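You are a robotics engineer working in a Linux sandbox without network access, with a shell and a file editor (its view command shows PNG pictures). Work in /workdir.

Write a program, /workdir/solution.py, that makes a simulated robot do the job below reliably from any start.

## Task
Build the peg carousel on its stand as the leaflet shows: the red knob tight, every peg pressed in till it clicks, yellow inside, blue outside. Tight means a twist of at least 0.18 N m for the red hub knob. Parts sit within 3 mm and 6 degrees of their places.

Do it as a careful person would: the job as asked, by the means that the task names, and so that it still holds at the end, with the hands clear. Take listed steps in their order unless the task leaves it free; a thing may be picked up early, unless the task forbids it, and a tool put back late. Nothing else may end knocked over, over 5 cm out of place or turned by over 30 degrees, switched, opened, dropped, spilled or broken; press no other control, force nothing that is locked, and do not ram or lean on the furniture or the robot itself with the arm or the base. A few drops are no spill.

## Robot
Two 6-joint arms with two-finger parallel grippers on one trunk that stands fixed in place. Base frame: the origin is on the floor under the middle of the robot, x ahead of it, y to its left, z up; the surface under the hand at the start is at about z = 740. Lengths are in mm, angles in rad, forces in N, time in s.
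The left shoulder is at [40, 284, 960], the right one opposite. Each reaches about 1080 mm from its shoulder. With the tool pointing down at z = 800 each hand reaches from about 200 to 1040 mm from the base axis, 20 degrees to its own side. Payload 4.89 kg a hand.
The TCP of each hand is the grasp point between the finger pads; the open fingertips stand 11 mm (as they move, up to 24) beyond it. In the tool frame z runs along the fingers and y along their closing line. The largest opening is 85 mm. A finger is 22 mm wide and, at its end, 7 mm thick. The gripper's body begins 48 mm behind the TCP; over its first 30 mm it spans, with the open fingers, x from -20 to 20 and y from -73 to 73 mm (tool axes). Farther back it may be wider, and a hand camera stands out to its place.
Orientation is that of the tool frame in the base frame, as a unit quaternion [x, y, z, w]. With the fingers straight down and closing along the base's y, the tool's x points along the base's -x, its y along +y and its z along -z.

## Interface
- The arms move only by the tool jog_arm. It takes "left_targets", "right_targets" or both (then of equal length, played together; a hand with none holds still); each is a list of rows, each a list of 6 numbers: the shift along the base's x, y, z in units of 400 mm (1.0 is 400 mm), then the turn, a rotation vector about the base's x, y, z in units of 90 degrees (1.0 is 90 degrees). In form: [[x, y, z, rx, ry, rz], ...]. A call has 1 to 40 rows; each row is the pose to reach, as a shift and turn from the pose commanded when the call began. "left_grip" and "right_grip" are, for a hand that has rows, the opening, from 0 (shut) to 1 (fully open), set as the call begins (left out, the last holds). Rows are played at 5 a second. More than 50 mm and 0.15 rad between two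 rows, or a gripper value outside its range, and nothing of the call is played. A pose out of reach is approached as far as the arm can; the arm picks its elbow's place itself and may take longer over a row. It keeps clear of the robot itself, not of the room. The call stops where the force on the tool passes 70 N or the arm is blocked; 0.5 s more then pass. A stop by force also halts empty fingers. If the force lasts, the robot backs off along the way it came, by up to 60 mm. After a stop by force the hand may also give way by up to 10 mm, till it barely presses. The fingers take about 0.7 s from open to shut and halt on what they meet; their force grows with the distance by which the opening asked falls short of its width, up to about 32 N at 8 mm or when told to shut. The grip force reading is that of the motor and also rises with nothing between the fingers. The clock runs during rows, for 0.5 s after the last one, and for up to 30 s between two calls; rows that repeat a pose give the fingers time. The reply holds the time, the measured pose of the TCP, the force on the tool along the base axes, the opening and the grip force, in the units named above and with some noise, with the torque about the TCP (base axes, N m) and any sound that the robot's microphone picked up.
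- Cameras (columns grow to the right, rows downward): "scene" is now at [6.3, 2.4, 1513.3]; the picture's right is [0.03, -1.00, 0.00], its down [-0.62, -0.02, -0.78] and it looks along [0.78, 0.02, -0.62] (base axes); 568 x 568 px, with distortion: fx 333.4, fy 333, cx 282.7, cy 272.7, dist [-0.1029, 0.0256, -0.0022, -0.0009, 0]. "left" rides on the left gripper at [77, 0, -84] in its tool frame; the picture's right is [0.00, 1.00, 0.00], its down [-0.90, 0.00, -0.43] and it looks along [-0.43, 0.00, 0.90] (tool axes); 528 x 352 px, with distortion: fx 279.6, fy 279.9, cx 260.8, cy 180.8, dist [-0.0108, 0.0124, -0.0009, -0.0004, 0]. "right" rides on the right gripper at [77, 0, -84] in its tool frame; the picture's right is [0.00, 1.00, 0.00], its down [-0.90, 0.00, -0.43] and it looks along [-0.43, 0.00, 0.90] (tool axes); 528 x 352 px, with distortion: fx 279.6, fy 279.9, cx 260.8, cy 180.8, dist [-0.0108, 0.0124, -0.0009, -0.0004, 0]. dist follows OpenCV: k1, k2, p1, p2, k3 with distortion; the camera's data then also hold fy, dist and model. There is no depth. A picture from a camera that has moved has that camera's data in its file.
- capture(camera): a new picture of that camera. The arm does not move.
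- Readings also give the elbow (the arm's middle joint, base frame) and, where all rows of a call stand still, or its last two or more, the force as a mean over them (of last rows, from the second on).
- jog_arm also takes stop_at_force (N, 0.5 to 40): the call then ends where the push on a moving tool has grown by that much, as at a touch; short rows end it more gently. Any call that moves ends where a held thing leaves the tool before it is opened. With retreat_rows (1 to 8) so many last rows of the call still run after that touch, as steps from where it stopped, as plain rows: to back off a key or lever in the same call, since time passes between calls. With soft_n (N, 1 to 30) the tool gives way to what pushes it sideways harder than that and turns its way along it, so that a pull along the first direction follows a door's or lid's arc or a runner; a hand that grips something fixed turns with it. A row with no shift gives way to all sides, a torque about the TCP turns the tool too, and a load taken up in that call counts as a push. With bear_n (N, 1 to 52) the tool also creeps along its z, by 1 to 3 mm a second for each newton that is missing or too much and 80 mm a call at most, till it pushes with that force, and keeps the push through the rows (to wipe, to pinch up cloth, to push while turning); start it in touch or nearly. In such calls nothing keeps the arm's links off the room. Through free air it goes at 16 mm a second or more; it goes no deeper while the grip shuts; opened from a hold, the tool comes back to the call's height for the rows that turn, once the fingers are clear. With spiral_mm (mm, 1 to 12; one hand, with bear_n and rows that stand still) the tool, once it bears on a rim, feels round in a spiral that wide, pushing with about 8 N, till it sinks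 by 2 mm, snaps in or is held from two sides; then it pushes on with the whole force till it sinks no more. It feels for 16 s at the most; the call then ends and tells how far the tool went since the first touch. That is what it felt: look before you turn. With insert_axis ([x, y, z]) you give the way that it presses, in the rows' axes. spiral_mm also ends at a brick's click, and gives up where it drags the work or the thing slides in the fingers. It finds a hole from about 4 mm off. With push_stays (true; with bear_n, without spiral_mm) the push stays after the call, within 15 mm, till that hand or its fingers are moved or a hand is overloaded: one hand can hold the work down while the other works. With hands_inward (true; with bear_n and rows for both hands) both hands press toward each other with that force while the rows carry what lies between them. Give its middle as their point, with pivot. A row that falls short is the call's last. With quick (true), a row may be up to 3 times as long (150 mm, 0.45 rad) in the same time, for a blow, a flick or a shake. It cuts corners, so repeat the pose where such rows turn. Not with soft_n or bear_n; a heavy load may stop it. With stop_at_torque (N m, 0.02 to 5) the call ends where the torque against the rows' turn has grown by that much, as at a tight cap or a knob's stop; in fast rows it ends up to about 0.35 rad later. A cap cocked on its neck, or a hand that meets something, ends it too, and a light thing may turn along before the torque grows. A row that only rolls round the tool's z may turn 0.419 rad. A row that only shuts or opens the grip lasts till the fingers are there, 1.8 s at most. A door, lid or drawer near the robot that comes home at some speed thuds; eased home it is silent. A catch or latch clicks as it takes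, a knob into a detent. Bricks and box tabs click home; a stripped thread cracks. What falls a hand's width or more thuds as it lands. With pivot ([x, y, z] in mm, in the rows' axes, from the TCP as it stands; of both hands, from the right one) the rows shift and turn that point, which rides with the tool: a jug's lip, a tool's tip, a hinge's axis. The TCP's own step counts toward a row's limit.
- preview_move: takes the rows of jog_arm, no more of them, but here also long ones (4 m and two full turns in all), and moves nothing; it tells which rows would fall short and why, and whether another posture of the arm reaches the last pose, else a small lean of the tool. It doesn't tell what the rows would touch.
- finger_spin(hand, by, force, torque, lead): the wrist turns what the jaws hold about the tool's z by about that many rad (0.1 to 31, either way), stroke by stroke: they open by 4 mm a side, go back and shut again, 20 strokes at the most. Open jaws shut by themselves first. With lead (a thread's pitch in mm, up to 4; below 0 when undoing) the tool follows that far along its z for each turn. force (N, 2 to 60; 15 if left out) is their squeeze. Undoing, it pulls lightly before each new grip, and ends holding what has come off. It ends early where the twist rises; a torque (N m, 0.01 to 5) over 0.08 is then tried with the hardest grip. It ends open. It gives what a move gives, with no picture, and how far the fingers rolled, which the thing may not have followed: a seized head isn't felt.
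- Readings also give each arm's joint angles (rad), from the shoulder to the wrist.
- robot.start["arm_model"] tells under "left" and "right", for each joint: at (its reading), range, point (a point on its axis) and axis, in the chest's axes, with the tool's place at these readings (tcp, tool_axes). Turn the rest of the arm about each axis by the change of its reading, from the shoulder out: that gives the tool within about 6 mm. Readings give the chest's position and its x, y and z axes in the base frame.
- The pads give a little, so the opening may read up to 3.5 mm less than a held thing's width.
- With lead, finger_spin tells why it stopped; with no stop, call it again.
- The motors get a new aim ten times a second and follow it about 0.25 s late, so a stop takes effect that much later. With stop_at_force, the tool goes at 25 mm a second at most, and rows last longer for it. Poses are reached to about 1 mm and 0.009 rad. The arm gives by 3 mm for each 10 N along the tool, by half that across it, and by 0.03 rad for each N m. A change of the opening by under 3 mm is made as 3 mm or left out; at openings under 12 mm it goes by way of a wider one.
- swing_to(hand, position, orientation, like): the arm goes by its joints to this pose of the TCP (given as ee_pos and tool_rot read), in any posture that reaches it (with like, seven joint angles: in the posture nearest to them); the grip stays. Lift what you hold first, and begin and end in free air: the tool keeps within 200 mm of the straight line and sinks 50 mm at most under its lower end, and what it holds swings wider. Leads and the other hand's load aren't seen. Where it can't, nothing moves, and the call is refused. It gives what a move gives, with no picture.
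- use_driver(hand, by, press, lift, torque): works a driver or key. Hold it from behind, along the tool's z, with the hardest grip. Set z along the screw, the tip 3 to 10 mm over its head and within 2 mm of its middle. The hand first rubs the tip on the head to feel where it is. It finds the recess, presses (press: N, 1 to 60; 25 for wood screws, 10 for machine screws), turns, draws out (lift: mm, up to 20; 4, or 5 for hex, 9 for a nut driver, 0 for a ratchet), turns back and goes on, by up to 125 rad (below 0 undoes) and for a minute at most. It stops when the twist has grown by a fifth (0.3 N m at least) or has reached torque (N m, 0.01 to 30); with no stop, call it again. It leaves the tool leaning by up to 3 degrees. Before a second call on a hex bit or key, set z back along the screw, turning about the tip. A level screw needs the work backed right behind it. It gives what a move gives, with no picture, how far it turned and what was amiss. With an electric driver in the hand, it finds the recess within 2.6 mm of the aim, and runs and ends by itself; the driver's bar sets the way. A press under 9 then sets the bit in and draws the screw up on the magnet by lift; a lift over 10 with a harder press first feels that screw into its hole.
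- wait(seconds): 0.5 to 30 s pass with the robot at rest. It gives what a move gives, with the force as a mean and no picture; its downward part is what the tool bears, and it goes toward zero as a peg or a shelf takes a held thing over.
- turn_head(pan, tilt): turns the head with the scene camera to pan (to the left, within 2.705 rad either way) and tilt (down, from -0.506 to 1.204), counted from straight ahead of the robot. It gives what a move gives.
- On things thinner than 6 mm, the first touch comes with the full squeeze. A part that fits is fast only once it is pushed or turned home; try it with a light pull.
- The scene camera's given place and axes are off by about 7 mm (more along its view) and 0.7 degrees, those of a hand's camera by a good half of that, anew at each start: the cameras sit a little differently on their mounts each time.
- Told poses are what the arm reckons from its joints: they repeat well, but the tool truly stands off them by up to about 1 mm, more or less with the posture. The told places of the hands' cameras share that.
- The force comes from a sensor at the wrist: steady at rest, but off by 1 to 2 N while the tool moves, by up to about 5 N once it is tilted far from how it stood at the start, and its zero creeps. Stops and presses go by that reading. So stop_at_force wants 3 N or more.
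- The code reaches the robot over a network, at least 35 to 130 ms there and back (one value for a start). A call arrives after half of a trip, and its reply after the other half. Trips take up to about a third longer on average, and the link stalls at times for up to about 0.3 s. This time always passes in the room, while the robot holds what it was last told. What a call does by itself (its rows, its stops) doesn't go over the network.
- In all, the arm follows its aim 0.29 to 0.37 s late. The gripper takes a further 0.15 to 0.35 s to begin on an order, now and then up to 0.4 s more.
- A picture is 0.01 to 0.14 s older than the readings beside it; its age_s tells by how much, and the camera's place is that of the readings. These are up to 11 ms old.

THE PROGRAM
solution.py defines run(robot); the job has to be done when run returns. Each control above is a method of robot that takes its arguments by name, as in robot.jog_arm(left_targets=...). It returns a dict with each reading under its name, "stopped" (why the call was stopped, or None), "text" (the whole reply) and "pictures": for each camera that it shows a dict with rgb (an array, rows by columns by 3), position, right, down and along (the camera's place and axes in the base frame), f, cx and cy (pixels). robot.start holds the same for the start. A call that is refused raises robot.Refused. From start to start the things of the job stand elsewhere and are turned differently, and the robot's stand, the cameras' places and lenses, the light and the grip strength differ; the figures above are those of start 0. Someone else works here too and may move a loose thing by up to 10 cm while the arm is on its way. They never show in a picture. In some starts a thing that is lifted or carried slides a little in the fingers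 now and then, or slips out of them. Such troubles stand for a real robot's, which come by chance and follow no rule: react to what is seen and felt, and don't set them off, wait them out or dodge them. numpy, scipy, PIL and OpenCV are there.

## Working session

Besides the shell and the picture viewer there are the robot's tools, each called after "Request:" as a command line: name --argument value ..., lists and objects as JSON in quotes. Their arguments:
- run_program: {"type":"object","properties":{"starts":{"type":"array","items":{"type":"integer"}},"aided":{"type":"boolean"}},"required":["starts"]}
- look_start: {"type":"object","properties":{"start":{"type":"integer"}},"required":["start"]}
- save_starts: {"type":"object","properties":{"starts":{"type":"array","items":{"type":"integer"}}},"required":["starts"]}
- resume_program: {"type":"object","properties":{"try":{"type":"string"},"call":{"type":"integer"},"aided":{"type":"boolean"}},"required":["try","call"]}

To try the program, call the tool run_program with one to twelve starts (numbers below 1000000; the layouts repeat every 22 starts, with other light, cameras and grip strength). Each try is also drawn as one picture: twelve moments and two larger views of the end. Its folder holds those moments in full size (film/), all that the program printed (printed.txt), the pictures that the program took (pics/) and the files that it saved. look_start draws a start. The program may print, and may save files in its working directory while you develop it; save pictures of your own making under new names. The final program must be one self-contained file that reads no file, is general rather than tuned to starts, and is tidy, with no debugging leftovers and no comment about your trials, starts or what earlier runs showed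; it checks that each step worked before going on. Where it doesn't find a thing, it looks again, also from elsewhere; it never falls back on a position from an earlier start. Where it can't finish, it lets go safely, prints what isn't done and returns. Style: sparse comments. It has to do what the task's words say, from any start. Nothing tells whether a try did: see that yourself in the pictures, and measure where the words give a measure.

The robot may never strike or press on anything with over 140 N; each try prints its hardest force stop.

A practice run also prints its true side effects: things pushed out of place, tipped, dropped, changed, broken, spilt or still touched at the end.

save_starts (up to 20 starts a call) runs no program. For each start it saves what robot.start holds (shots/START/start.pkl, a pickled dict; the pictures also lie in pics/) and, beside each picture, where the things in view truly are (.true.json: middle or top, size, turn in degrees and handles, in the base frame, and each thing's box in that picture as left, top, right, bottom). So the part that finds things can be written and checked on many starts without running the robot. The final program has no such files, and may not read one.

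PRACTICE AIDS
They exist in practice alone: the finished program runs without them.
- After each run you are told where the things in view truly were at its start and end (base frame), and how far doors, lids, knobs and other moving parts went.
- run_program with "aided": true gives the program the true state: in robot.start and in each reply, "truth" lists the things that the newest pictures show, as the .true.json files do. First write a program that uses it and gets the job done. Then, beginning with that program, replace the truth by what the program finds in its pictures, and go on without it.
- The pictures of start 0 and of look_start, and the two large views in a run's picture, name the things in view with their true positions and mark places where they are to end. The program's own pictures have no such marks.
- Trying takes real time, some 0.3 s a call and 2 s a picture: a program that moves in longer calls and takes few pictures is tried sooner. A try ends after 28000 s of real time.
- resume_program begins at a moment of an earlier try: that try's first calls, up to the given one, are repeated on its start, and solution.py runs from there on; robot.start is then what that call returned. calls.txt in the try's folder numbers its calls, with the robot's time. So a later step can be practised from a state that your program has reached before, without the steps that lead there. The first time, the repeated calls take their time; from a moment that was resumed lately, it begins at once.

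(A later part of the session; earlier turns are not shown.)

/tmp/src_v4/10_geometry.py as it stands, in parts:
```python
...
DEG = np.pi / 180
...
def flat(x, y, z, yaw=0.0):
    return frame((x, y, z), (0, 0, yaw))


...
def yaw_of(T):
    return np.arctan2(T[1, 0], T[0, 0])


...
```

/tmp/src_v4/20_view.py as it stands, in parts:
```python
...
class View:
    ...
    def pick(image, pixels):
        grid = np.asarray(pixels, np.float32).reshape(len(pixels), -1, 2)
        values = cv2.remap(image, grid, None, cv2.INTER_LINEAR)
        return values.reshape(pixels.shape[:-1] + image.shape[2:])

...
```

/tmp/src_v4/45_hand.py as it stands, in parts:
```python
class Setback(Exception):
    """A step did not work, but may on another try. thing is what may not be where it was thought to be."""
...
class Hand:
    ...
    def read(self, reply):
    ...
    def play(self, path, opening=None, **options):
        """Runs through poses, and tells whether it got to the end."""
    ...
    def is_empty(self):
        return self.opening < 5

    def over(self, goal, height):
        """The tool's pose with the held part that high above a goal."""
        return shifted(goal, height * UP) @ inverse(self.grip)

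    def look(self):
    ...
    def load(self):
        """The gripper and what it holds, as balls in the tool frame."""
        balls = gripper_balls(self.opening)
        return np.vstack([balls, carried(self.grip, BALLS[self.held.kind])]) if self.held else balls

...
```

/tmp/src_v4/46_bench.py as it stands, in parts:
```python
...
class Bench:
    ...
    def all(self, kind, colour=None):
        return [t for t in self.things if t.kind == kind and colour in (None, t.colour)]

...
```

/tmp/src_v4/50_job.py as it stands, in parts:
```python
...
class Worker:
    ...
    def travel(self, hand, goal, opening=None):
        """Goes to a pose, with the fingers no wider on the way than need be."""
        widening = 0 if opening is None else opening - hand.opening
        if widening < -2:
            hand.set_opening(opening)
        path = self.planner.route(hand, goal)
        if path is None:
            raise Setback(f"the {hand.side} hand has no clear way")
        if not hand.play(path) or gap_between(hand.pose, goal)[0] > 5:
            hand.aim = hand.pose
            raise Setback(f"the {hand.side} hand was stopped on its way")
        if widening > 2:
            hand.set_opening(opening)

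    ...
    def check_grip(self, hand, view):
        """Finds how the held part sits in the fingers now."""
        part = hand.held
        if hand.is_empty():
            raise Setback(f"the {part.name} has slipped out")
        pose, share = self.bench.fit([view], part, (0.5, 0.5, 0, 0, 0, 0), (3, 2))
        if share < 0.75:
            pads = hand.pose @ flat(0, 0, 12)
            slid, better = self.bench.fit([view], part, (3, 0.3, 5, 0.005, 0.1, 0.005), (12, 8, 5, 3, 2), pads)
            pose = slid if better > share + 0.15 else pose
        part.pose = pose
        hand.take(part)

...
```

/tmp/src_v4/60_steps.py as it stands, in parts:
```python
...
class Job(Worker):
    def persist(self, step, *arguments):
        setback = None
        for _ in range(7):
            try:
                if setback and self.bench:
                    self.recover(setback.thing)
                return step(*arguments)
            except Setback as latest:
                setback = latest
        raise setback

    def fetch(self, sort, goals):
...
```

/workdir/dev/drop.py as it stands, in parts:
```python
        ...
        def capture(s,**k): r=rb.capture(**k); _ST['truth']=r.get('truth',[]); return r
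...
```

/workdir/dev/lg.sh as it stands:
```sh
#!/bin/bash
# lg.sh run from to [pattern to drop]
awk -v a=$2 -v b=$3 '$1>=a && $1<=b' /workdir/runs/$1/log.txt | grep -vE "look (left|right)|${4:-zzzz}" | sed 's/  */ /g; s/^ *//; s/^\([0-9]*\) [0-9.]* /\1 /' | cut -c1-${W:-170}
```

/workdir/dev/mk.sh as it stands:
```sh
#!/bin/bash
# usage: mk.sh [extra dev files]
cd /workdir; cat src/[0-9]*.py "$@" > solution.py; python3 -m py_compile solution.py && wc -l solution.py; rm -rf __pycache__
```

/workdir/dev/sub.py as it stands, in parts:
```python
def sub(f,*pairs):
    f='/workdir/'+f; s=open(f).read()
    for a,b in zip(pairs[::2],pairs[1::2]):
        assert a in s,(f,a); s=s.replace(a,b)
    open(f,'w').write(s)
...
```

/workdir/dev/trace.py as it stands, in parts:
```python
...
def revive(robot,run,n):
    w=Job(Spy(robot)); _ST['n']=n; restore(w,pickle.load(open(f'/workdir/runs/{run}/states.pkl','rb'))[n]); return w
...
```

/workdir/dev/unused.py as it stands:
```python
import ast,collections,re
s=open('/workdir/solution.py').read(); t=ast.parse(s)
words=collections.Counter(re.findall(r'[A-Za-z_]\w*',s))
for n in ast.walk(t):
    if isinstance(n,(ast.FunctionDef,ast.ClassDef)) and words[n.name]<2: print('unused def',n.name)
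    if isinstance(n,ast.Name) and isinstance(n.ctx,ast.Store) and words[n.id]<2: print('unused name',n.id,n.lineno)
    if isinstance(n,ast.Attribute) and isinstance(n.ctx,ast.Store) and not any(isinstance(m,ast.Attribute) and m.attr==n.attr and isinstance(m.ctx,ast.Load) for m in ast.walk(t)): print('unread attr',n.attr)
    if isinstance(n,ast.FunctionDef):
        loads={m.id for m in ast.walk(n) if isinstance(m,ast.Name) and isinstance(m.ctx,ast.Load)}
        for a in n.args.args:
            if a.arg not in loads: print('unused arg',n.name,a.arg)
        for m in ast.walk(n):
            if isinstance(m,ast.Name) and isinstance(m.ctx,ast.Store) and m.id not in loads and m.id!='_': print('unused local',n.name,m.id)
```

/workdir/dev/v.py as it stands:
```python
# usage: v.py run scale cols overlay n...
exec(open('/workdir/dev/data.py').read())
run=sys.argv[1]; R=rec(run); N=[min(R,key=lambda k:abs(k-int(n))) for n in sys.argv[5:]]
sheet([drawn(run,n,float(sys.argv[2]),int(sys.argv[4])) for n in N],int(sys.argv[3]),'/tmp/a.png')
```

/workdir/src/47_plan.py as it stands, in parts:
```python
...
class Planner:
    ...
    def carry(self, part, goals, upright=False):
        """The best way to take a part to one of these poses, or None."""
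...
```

```bash
cd /workdir && W=330 dev/lg.sh 024_start1102 355 402 'jog_ . [0-9]+ p' | cut -c1-330; for r in 023 024; do for d in runs/${r}_*; do grep -B2 spiral_mm $d/log.txt | grep -E "HEIGHT|spiral_mm" | sed -E "s/.*HEIGHT/H/; s/.*since the first touch//" | tr '\n' ' ' | cut -c1-600; echo; done; done | grep .
```

```text
355 fit peg share 0.97 moved [ 0.48 -0.11 0. ] rpy[0. 0. 0.]
356 jog_ r 1 p [846.5, -184.9, 857.1] F [0.0, 0.3, -0.5] o 24.1 
357 jog_ r 3 {'stop_at_force': 6} p [848.8, -227.3, 814.5] F [0.1, 0.6, -0.4] o 24.1 
358 jog_ r 1 {'right_grip': 0.0} p [848.8, -227.3, 814.5] F [0.0, 0.6, -0.3] o 11.9 
359 fit peg share 0.95 moved [-0.12 0.22 -0. ] rpy[0. 0. 0.]
360 jog_ r 1 {'stop_at_force': 20} p [848.8, -227.1, 833.7] F [0.2, 0.8, -1.1] o 11.9 
361 jog_ r 22 p [814.2, -11.3, 999.9] F [-0.1, 0.4, -0.1] o 11.9 
362 jog_ r 21 p [789.9, 222.0, 922.3] F [0.8, 1.4, 2.2] o 11.9 
364 jog_ r 2 p [768.5, 216.8, 922.3] F [0.9, 1.6, 2.1] o 11.9 
365 check_grip 
365 fit peg share 0.00 moved [-0. 0. 0.] rpy[0. 0. 0.]
365 fit peg share 0.00 moved [-0. 0. 0.] rpy[0. 0. 0.]
365 fit_pose share 1.00 moved [-0.72 0.92 0. ] rpy[0. 0. 0.] 
365 fit arm share 0.91 moved [-0.16 -0.05 0. ] rpy[ 0. 0. -2.4]
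365 slip_on [789.94 232.44 834.81] rpy[ 0. 0. 100.2]
366 jog_ r 2 p [791.1, 223.1, 917.1] F [-0.5, 0.8, 3.9] o 11.9 
367 jog_ r 2 {'stop_at_force': 5} p [791.2, 223.1, 917.1] F [0.1, 1.2, 3.3] o 11.9 stopped in row 1 (right hand): FORCE
367 lower HEIGHT 13.7
368 jog_ r 2 {'stop_at_force': 5} p [791.6, 223.4, 917.1] F [-0.1, 0.9, 3.0] o 11.9 stopped in row 1 (right hand): FORCE
368 lower HEIGHT 13.7
369 jog_ r 2 {'bear_n': 6, 'spiral_mm': 3, 'insert_axis': [0, 0, -1]} p [794.1, 218.8, 912.0] F [-0.2, 7.6, 7.4] o 11.9 the right tool went since the first touch: [2.6, -4.4, -5.0]
370 jog_ r 1 p [794.1, 218.7, 912.0] F [-0.2, 7.7, 7.2] o 11.9 
371 jog_ r 2 p [792.5, 220.9, 918.7] F [2.4, 0.9, -0.4] o 11.9 
371 SETBACK in slip_on the yellow peg did not go in
371 SETBACK in fit_part the yellow peg did not go in
371 recover 
371 put_away 
371 set_down [724.02 -83.62 746. ] rpy[ 0. 0. -43.2]
372 jog_ r 22 p [766.6, 82.6, 1014.5] F [0.1, 0.3, 0.0] o 11.9 
373 jog_ r 22 p [727.1, -73.4, 909.1] F [-0.2, 0.0, -0.8] o 11.9 
374 jog_ r 4 p [717.8, -78.6, 832.4] F [-0.4, 0.3, -0.3] o 11.9 
375 check_grip 
375 fit peg share 0.00 moved [0. 0. 0.] rpy[0. 0. 0.]
375 fit peg share 1.00 moved [ 4.03 0.05 -0.79] rpy[ 0. -2.7 0. ]
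375 fit block share 0.99 moved [0.36 1.07 0. ] rpy[0. 0. 0.5]
376 jog_ r 1 p [716.6, -78.5, 834.4] F [-0.4, -0.3, -0.5] o 11.9 
377 jog_ r 2 {'stop_at_force': 5} p [717.6, -78.3, 820.4] F [-0.1, 0.0, -0.1] o 11.9 stopped in row 2 (right hand): FORCE
377 lower HEIGHT 4.5
378 jog_ r 1 {'right_grip': 0.28} p [717.5, -78.3, 820.4] F [-0.6, 0.2, -0.5] o 24.1 
379 jog_ r 5 p [689.4, -53.8, 862.5] F [-0.4, 0.1, -0.8] o 24.1 
379 search 
380 jog_ r 19 p [735.1, -79.3, 963.1] F [0.4, 0.9, 0.0] o 24.1 
381 jog_ r 1 {'right_grip': 1.0} p [735.1, -79.3, 963.4] F [1.0, 1.1, -0.2] o 85.0 
382 notice loose {'arm': 0, 'disc': 0, 'knob': 0, 'peg': 7}
382 fit_part ('peg', 'yellow') =====
382 pick left yellow peg rest 0 [724.28 -84.66 745.85] rpy[ 0.1 0.1 -43.7] lean -0
383 jog_ r 22 p [400.2, -560.4, 1099.5] F [0.9, 0.5, 0.2] o 85.0 
384 jog_ r 1 p [400.1, -560.3, 1100.5] F [0.6, 0.6, 0.1] o 85.0 
385 jog_ l 22 p [756.6, 73.2, 964.9] F [0.4, 0.0, 0.7] o 24.1 
386 jog_ l 10 p [724.6, -84.9, 856.2] F [-0.2, 0.7, 0.1] o 24.1 
387 fit peg share 0.96 moved [ 0.39 -0.64 0. ] rpy[0. 0. 0.]
388 jog_ l 1 p [724.6, -84.9, 856.2] F [-0.1, 0.5, 0.1] o 24.1 
389 jog_ l 3 {'stop_at_force': 6} p [723.7, -85.2, 814.2] F [0.2, 0.4, -0.1] o 24.1 
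390 jog_ l 1 {'left_grip': 0.0} p [723.7, -85.2, 814.1] F [0.1, 0.3, -0.3] o 11.9 
391 fit peg share 0.93 moved [0.35 0.19 0. ] rpy[0. 0. 0.]
392 jog_ l 1 {'stop_at_force': 20} p [724.1, -85.4, 832.9] F [0.0, 0.4, -1.4] o 11.9 
393 jog_ l 21 p [789.2, 233.7, 922.8] F [-0.3, 2.0, 1.7] o 11.9 
395 jog_ l 2 p [811.0, 237.6, 922.5] F [-0.4, 0.2, 0.9] o 11.9 
396 check_grip 
396 fit peg share 0.95 moved [-0.27 -0.18 0. ] rpy[-0. 0. -0.]
396 fit_pose share 0.84 moved [ 0.29 -0.86 0. ] rpy[0. 0. 0.] 
396 fit arm share 0.05 moved [0.21 0.02 0. ] rpy[0. 0. 3.4]
396 slip_on [789.92 231.53 834.81] rpy[ 0. 0. -79.8]
397 jog_ l 2 p [789.8, 232.4, 917.1] F [1.2, 1.3, 2.5] o 11.9 
398 jog_ l 2 {'stop_at_force': 5} p [789.8, 232.8, 909.7] F [0.5, 0.6, -2.3] o 11.9 stopped in row 2 (left hand): FORCE
398 lower HEIGHT 6.6
399 jog_ l 1 p [790.1, 232.0, 908.7] F [0.3, 0.1, -0.5] o 11.9 
400 jog_ l 1 p [790.2, 232.0, 908.7] F [-0.9, 0.4, 5.4] o 11.9 
401 jog_ l 1 p [790.2, 232.0, 908.5] F [-1.5, 0.8, 8.7] o 11.9 
402 jog_ l 1 p [790.3, 232.0, 908.0] F [-1.9, 0.7, 12.2] o 11.9 
H 10.9 : [-0.9, 5.7, -5.1] | stopped in row 2 (right hand): it sank and bears again, or is held from two sides; the commanded pose is now the measured one 
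H 8.1 : [1.3, 0.8, -1.5] 
H 8.5 : [0.3, 2.4, -0.5] | stopped in row 2 (right hand): it sank and bears again, or is held from two sides; the commanded pose is now the measured one H 9.5 : [-1.0, 1.8, -5.2] | stopped in row 2 (right hand): it sank and bears again, or is held from two sides; the commanded pose is now the measured one 
H 8.4 : [0.0, -0.6, -2.2] 
H 4.3 : [-1.1, 0.5, -1.8] | stopped in row 2 (left hand): it sank and bears again, or is held from two sides; the commanded pose is now the measured one H 13.7 : [2.6, -4.4, -5.0] 
H 9.4 : [0.7, -0.1, -1.6] H 8.3 : [3.3, 3.4, -0.9] H 9.1 : [-2.0, 2.8, -5.1] | stopped in row 2 (left hand): it sank and bears again, or is held from two sides; the commanded pose is now the measured one 
H 12.4 : [-1.9, 1.0, -4.8] | stopped in row 2 (left hand): it sank and bears again, or is held from two sides; the commanded pose is now the measured one H 10.0 : [-0.3, 4.9, -5.1] | stopped in row 2 (left hand): it sank and bears again, or is held from two sides; the commanded pose is now the measured one 
H 8.1 : [0.4, 0.4, -0.8] 
H 11.3 : [-0.4, 1.2, -4.4] | stopped in row 2 (left hand): it sank and bears again, or is held from two sides; the commanded pose is now the measured one 
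H 14.6 : [-0.8, 0.5, -12.7] | stopped in row 2 (left hand): it sank and bears again, or is held from two sides; the commanded pose is now the measured one H 11.8 : [-0.8, -1.8, 0.3] | stopped in row 2 (right hand): it sank and bears again, or is held from two sides; the commanded pose is now the measured one 
```

```bash
cd /workdir && python3 dev/v.py 024_start1102 1 3 1 359 363 365; for d in runs/02[134]_*; do grep -A2 " check_grip" $d/log.txt | grep -E " fit (peg|arm|disc|knob)" | awk -v d=$d '{ if ($1==n) print d, prev, "|", $0; n=$1; prev=$1" "$4" "$6}' | sed 's/  */ /g; s/runs.//; s/| [0-9]* [0-9.]* fit [a-z]* share/|/'; done
```

```text
021_start26 115 arm 0.61 | 0.95 moved [-0.29 -0.24 1.42] rpy[-0. 2.6 -0.1]
021_start26 359 peg 0.73 | 0.79 moved [-1.08 0.03 0.4 ] rpy[ 0. 1. -0.]
021_start28 283 peg 0.74 | 0.73 moved [ 0.12 0.11 -0.59] rpy[0. 0.3 0. ]
021_start31 197 disc 0.73 | 0.76 moved [ 0.22 0.13 -0.54] rpy[ 0.1 0.3 -0. ]
021_start31 211 knob 0.65 | 0.63 moved [-1.91 1.01 2.1 ] rpy[ 1.5 2.3 -0.7]
021_start31 319 peg 0.74 | 0.98 moved [ 0.63 -0.41 -3.39] rpy[-0.2 0. -0. ]
021_start32 297 peg 0.70 | 0.83 moved [-4.34 -0.38 2.71] rpy[-0.2 5.4 -0. ]
021_start32 323 peg 0.74 | 0.88 moved [-0.75 -0.63 -0.58] rpy[-0.2 -0.2 0. ]
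021_start33 72 arm 0.72 | 0.67 moved [2. 0.29 0.79] rpy[ 0. 0.2 -0. ]
021_start33 217 knob 0.61 | 0.61 moved [-0.35 0.03 0.67] rpy[0. 0.2 0.4]
021_start33 336 peg 0.74 | 0.95 moved [-1.76 -0.25 0.76] rpy[-0.1 0.5 0. ]
021_start35 132 arm 0.71 | 0.90 moved [-0.52 -0.51 2.57] rpy[-0. 3.8 0.2]
021_start35 165 disc 0.70 | 0.72 moved [-0.18 0.01 -0.05] rpy[0. 0.4 0. ]
021_start35 180 knob 0.29 | 0.47 moved [ 1.8 2.03 -0.41] rpy[ 4.1 -2.3 -2.5]
021_start35 195 knob 0.54 | 0.56 moved [-0.75 0.72 1.66] rpy[ 0.8 1.2 -0.1]
021_start35 331 peg 0.72 | 0.76 moved [ 0.04 -0.65 -0.46] rpy[-0.3 1.1 0. ]
021_start37 180 knob 0.72 | 0.68 moved [ 0.89 0.28 -0.27] rpy[ 0.3 -2. -1. ]
021_start41 260 peg 0.72 | 0.86 moved [ 1.7 -0.42 -3.13] rpy[-0.2 -2.9 0. ]
021_start41 285 peg 0.74 | 0.73 moved [-0.97 -0.16 -0.21] rpy[-0.1 1.4 -0. ]
021_start41 353 peg 0.42 | 0.77 moved [ 0.06 -1.08 -0.07] rpy[-2.4 -0. 0. ]
021_start41 475 peg 0.67 | 0.86 moved [-0.23 -0.16 -2.08] rpy[-0.1 0.1 -0. ]
021_start41 500 peg 0.67 | 0.82 moved [ 0.49 0.01 -2.23] rpy[-0. 0.6 -0. ]
023_start22 160 arm 0.69 | 0.93 moved [ 0.87 0.4 -5.38] rpy[ 0. -2.9 -0.1]
023_start22 497 peg 0.68 | 0.90 moved [-0.68 -0.27 -1.05] rpy[-0.1 -0.1 0. ]
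023_start23 178 disc 0.70 | 0.72 moved [ 0.15 0.05 -0.16] rpy[-0. 0.3 -0. ]
023_start29 129 arm 0.53 | 0.54 moved [-1.33 0.2 1.25] rpy[ 0. 0.5 -0.1]
023_start30 319 peg 0.74 | 0.77 moved [-0.9 0.21 0.13] rpy[ 0.1 0.9 -0. ]
023_start34 147 disc 0.69 | 0.93 moved [ 0.27 -0.2 -0.77] rpy[-0.1 0.5 -0. ]
023_start34 178 knob 0.73 | 0.78 moved [-0.2 0.29 0.81] rpy[ 0.5 0.8 -0.9]
023_start38 165 knob 0.68 | 0.68 moved [ 0.51 -0.6 -0.65] rpy[-1.3 -1.4 -0.2]
023_start44 142 arm 0.67 | 0.90 moved [-1.04 0.14 1.72] rpy[0. 2.4 0. ]
023_start44 174 disc 0.43 | 0.95 moved [ 3.43 1.87 -1.32] rpy[-0.2 0.5 0. ]
023_start44 320 peg 0.72 | 0.74 moved [-0.18 -0.16 -0.78] rpy[-0. 0.7 0. ]
023_start45 183 knob 0.59 | 0.61 moved [-0.32 -0.08 0.11] rpy[ 0. -0. -1.4]
023_start49 145 disc 0.71 | 0.80 moved [ 0.38 0.69 -0.84] rpy[-1.7 1.8 -0. ]
024_start1102 197 knob 0.68 | 0.67 moved [-0.95 0.8 0.71] rpy[ 0.6 0.9 -0.1]
024_start1102 310 peg 0.74 | 0.84 moved [-2.61 0.04 -3.05] rpy[0. 2.9 0. ]
024_start1102 365 peg 0.00 | 0.00 moved [-0. 0. 0.] rpy[0. 0. 0.]
024_start1102 375 peg 0.00 | 1.00 moved [ 4.03 0.05 -0.79] rpy[ 0. -2.7 0. ]
024_start1104 294 peg 0.67 | 0.76 moved [ 0.37 -0.3 -3.61] rpy[-0.1 0.2 -0. ]
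024_start1104 342 peg 0.75 | 0.75 moved [-2.36 0. 1.7 ] rpy[-0. 2.1 -0. ]
024_start1104 506 peg 0.62 | 0.91 moved [ 0.75 0.89 -3.84] rpy[ 0.3 0.4 -0.1]
024_start1106 81 arm 0.69 | 0.97 moved [-0.47 -0.18 1.2 ] rpy[0. 2.8 0.1]
024_start1106 96 arm 0.75 | 0.88 moved [-0.68 -0.01 1.46] rpy[ 0. 2.2 -0. ]
024_start1109 165 arm 0.58 | 0.57 moved [-2.37 0.02 1.31] rpy[ 0. 0.7 -0. ]
024_start1109 214 disc 0.35 | 0.94 moved [ 0.7 -0.14 -4.95] rpy[ 0. -0.4 0. ]
024_start1109 362 peg 0.55 | 1.00 moved [-0.71 0.38 -2.64] rpy[0.2 0.6 0. ]
024_start1109 419 peg 0.46 | 1.00 moved [-0.96 -0.42 -2.56] rpy[-0.2 0.3 0. ]
024_start1110 87 arm 0.72 | 0.96 moved [-0.96 -0.05 3.18] rpy[-0. 4.6 -0.2]
024_start1110 154 disc 0.62 | 0.92 moved [ 0.78 0.49 -0.97] rpy[-0.2 0.4 0. ]
024_start1110 217 peg 0.57 | 0.95 moved [-0.72 0.11 -2.86] rpy[ 0. 0.7 -0. ]
024_start1110 510 peg 0.66 | 0.82 moved [-0.51 0.15 -1.59] rpy[-0. 0.5 -0. ]
024_start1111 182 knob 0.70 | 0.73 moved [-0.91 0.13 0.46] rpy[0.1 1.1 0.3]
024_start1111 299 peg 0.74 | 0.87 moved [-0.28 0.12 -0.38] rpy[ 0. 1.4 -0. ]
024_start1113 169 knob 0.72 | 0.86 moved [ 2.11 2.18 -1.48] rpy[ 3. -1.3 -2.1]
024_start1114 211 disc 0.70 | 0.79 moved [-0.13 -0.07 -1.19] rpy[ 0. -0.7 -0. ]
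024_start1117 104 arm 0.16 | 0.73 moved [-2.93 -0.39 3.72] rpy[-0. 4.7 0.2]
024_start1117 156 arm 0.64 | 0.92 moved [-0.4 0.02 0.66] rpy[-0. 2.7 -0. ]
024_start1117 173 disc 0.74 | 0.94 moved [ 0.26 0. -1.26] rpy[-0.1 -0.4 0. ]
024_start1118 177 knob 0.74 | 0.81 moved [-0.67 0.66 1.14] rpy[ 1.1 1.1 -0.7]
```

View /tmp/a.png

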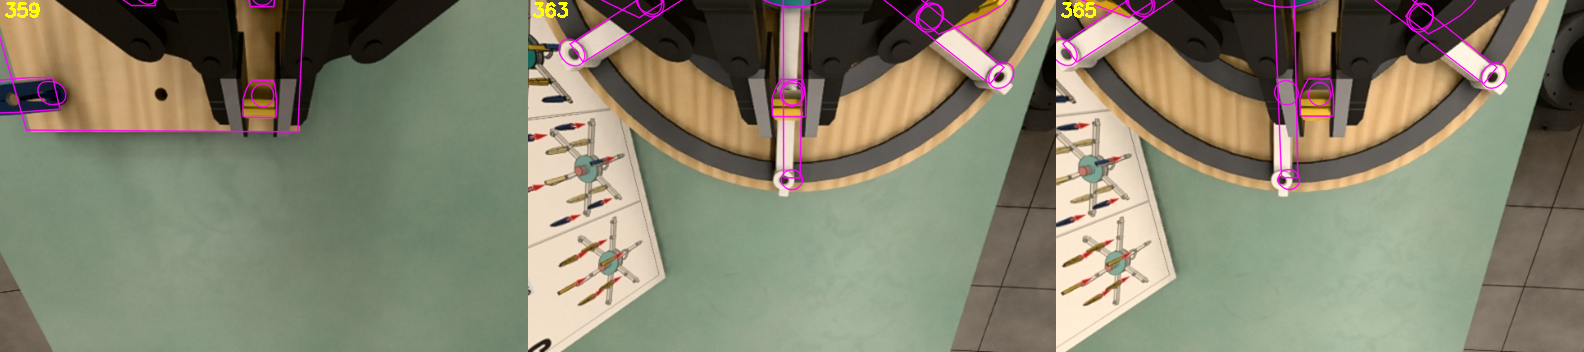

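```bash
cd /workdir && cat > dev/twist.py <<'E'

# practice only: measures the twist at which the knob begins to turn, after the whole job
def run(robot):
    S=pickle.load(open(f'/workdir/runs/{RUN}/states.pkl','rb')); w=revive(robot,RUN,max(S))
    for h in w.hands: h.aim=h.pose
    k=w.bench.all('knob')[0]; way=w.planner.carry(k,[k.pose],True); w.pick(way); h=way.hand; h.held=None
    def yaw(): return [e.get('yaw') for e in robot.capture(camera='scene')['truth'] if 'knob' in e['name']] or [e.get('yaw') for e in robot.capture(camera=h.side)['truth'] if 'knob' in e['name']]
    for d in [0]+[0.02]*8+[-0.02]*18:
        h.play([h.aim@flat(0,0,0,d)]*3); print('roll %.1f'%(yaw_of(h.pose)/DEG),'torque z',_ST['r'][h.side+'_torque'][2],'knob',yaw())
E
printf "\nRUN='024_start1110'\n" > /tmp/args.py; dev/mk.sh dev/trace.py /tmp/args.py dev/twist.py; tail -1 runs/024_start1110/calls.txt; python3 -c "
import json,glob; print([e for e in json.load(open(glob.glob('/workdir/shots/0/pics/*scene*.true.json')[0]))][:1])" | cut -c1-400
```

```text
1958 solution.py
532 1076.4 s jog_arm
['time_s']
```

Request:
resume_program --try "024_start1110" --call 532 --aided true

```text
start 1110: the program ran to its end; ended at 1132 s after 62 calls; force stops 0; side effects: pc knob is still touched; picture: runs/025_start1110/film.png
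truly, at the start (base frame, mm): carousel arm middle [715.0, 285.0, 748.0], turned -80.0 degrees; carousel arm middle [769.0, 300.0, 748.0], turned -86.0 degrees; carousel arm middle [804.0, 277.0, 748.0], turned -87.0 degrees; carousel arm middle [841.0, 386.0, 748.0], turned -80.0 degrees; carousel arm middle [900.0, 400.0, 748.0], turned -85.0 degrees; carousel arm middle [949.0, 321.0, 748.0], turned -88.0 degrees; locking disc middle [1078.0, -180.0, 748.0], turned -77.0 degrees; red hub knob middle [933.0, -258.0, 749.0], turned -75.0 degrees; yellow swivel peg middle [659.0, -154.0, 784.0], turned -77.0 degrees; yellow swivel peg middle [752.0, -293.0, 784.0], turned -77.0 degrees; yellow swivel peg middle [787.0, -178.0, 784.0], turned -77.0 degrees; yellow swivel peg middle [682.0, -255.0, 784.0], turned -77.0 degrees; yellow swivel peg middle [717.0, -141.0, 784.0], turned -77.0 degrees; yellow swivel peg middle [810.0, -279.0, 784.0], turned -77.0 degrees; blue swivel peg middle [729.0, -191.0, 784.0], turned -77.0 degrees; blue swivel peg middle [670.0, -205.0, 784.0], turned -77.0 degrees
truly, at the end (base frame, mm): carousel arm middle [840.0, 152.0, 837.0], turned 96.0 degrees; carousel arm middle [857.0, -33.0, 837.0], turned -84.0 degrees; carousel arm middle [772.0, 7.0, 837.0], turned -145.0 degrees; carousel arm middle [765.0, 99.0, 837.0], turned 155.0 degrees; carousel arm middle [933.0, 21.0, 837.0], turned -25.0 degrees; carousel arm middle [924.0, 114.0, 837.0], turned 36.0 degrees; locking disc middle [849.0, 60.0, 853.0], turned -76.0 degrees; red hub knob middle [849.0, 60.0, 870.0], turned -71.0 degrees; yellow swivel peg middle [840.0, 154.0, 873.0], turned -85.0 degrees; yellow swivel peg middle [935.0, 20.0, 873.0], turned -25.0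 degrees; yellow swivel peg middle [771.0, 5.0, 873.0], turned 34.0 degrees; yellow swivel peg middle [926.0, 115.0, 873.0], turned 36.0 degrees; yellow swivel peg middle [763.0, 100.0, 873.0], turned -25.0 degrees; yellow swivel peg middle [857.0, -35.0, 873.0], turned 95.0 degrees; blue swivel peg middle [834.0, 214.0, 873.0], turned -85.0 degrees; blue swivel peg middle [709.0, 126.0, 873.0], turned -25.0 degrees
roll 142.2 torque z 0.03 knob [-72.0]
roll 141.7 torque z 0.33 knob [-72.0]
roll 141.0 torque z 0.48 knob [-73.0]
roll 139.8 torque z 0.45 knob [-74.0]
roll 138.5 torque z 0.46 knob [-75.0]
roll 137.3 torque z 0.51 knob [-77.0]
roll 136.3 torque z 0.55 knob [-77.0]
roll 135.0 torque z 0.47 knob [-77.0]
roll 133.9 torque z 0.5 knob [-77.0]
roll 134.1 torque z -0.1 knob [-77.0]
roll 135.1 torque z -0.12 knob [-76.0]
roll 136.2 torque z -0.12 knob [-75.0]
roll 137.2 torque z -0.28 knob [-74.0]
roll 138.2 torque z -0.36 knob [-74.0]
roll 139.3 torque z -0.36 knob [-74.0]
roll 140.6 torque z -0.34 knob [-73.0]
roll 141.6 torque z -0.29 knob [-73.0]
roll 142.9 torque z -0.31 knob [-73.0]
roll 144.0 torque z -0.27 knob [-73.0]
roll 145.1 torque z -0.24 knob [-72.0]
roll 146.3 torque z -0.22 knob [-72.0]
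roll 147.5 torque z -0.22 knob [-72.0]
roll 148.8 torque z -0.13 knob [-72.0]
roll 150.0 torque z -0.18 knob [-72.0]
roll 151.2 torque z -0.24 knob [-72.0]
roll 152.0 torque z -0.29 knob [-72.0]
roll 153.0 torque z -0.34 knob [-71.0]
```

```bash
cd /workdir && python3 - <<'E'
exec(open('dev/sub.py').read())
sub('src/45_hand.py','''        return self.opening < 5
''','''        return self.opening < 5

    def check_hold(self):
        if self.held and self.is_empty():
            raise Setback(f"the {self.held.name} has slipped out")
''')
sub('src/50_job.py','''            hand.aim = hand.pose
            raise Setback(f"the {hand.side} hand was stopped''','''            hand.aim = hand.pose
            hand.check_hold()
            raise Setback(f"the {hand.side} hand was stopped''','''        if hand.is_empty():
            raise Setback(f"the {part.name} has slipped out")
''','''        hand.check_hold()
''','''        if hand.is_empty():
            raise Setback(f"the {hand.held.name} has slipped out")
''','''        hand.check_hold()
''')
sub('src/60_steps.py','''            except Setback as latest:
                setback = latest
''','''            except Setback as latest:
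                print(f"Setback: {latest}.")
                setback = latest
''')
E
dev/mk.sh; python3 dev/unused.py; awk 'length>120' solution.py; grep -nE "open\(|pickle|import|print\(" solution.py; grep -n "#" solution.py | cut -c1-140; cp -r src /tmp/src_v5; md5sum solution.py
```

```text
1860 solution.py
unused def run
5:import itertools
6:from collections import namedtuple
7:from contextlib import suppress
8:from functools import cache, cached_property
10:import cv2
11:import numpy as np
12:from scipy.optimize import least_squares
13:from scipy.spatial.transform import Rotation
1666:                print(f"Setback: {latest}.")
1860:    print(f"Not done: {'; '.join(faults)}." if faults else "The carousel is built.")
19:# The stand's frame lies on top of its two rings, with x through the hub's far right pin.
261:# The ways in which each part can rest on a level top; the first is upright.
487:# What shows of an upright part, where that is not its whole body.
757:            # Rows count from the commanded pose, which the measured one scatters about while the tool is unloaded.
1014:# How a fallen part is put down to bring it nearer to upright. An arm let go past its balance tips on by itself.
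1318:# How far above its seat a part meets its pin, post or hole, and how far once it has gone on or in.
1675:            # What lies on top goes first, and so do pegs that the growing carousel would hem in.
1749:                # It binds before it is home: ease it off, and turn it on again.
10a803d602841d176ac8891a0412c7ca  solution.py
```

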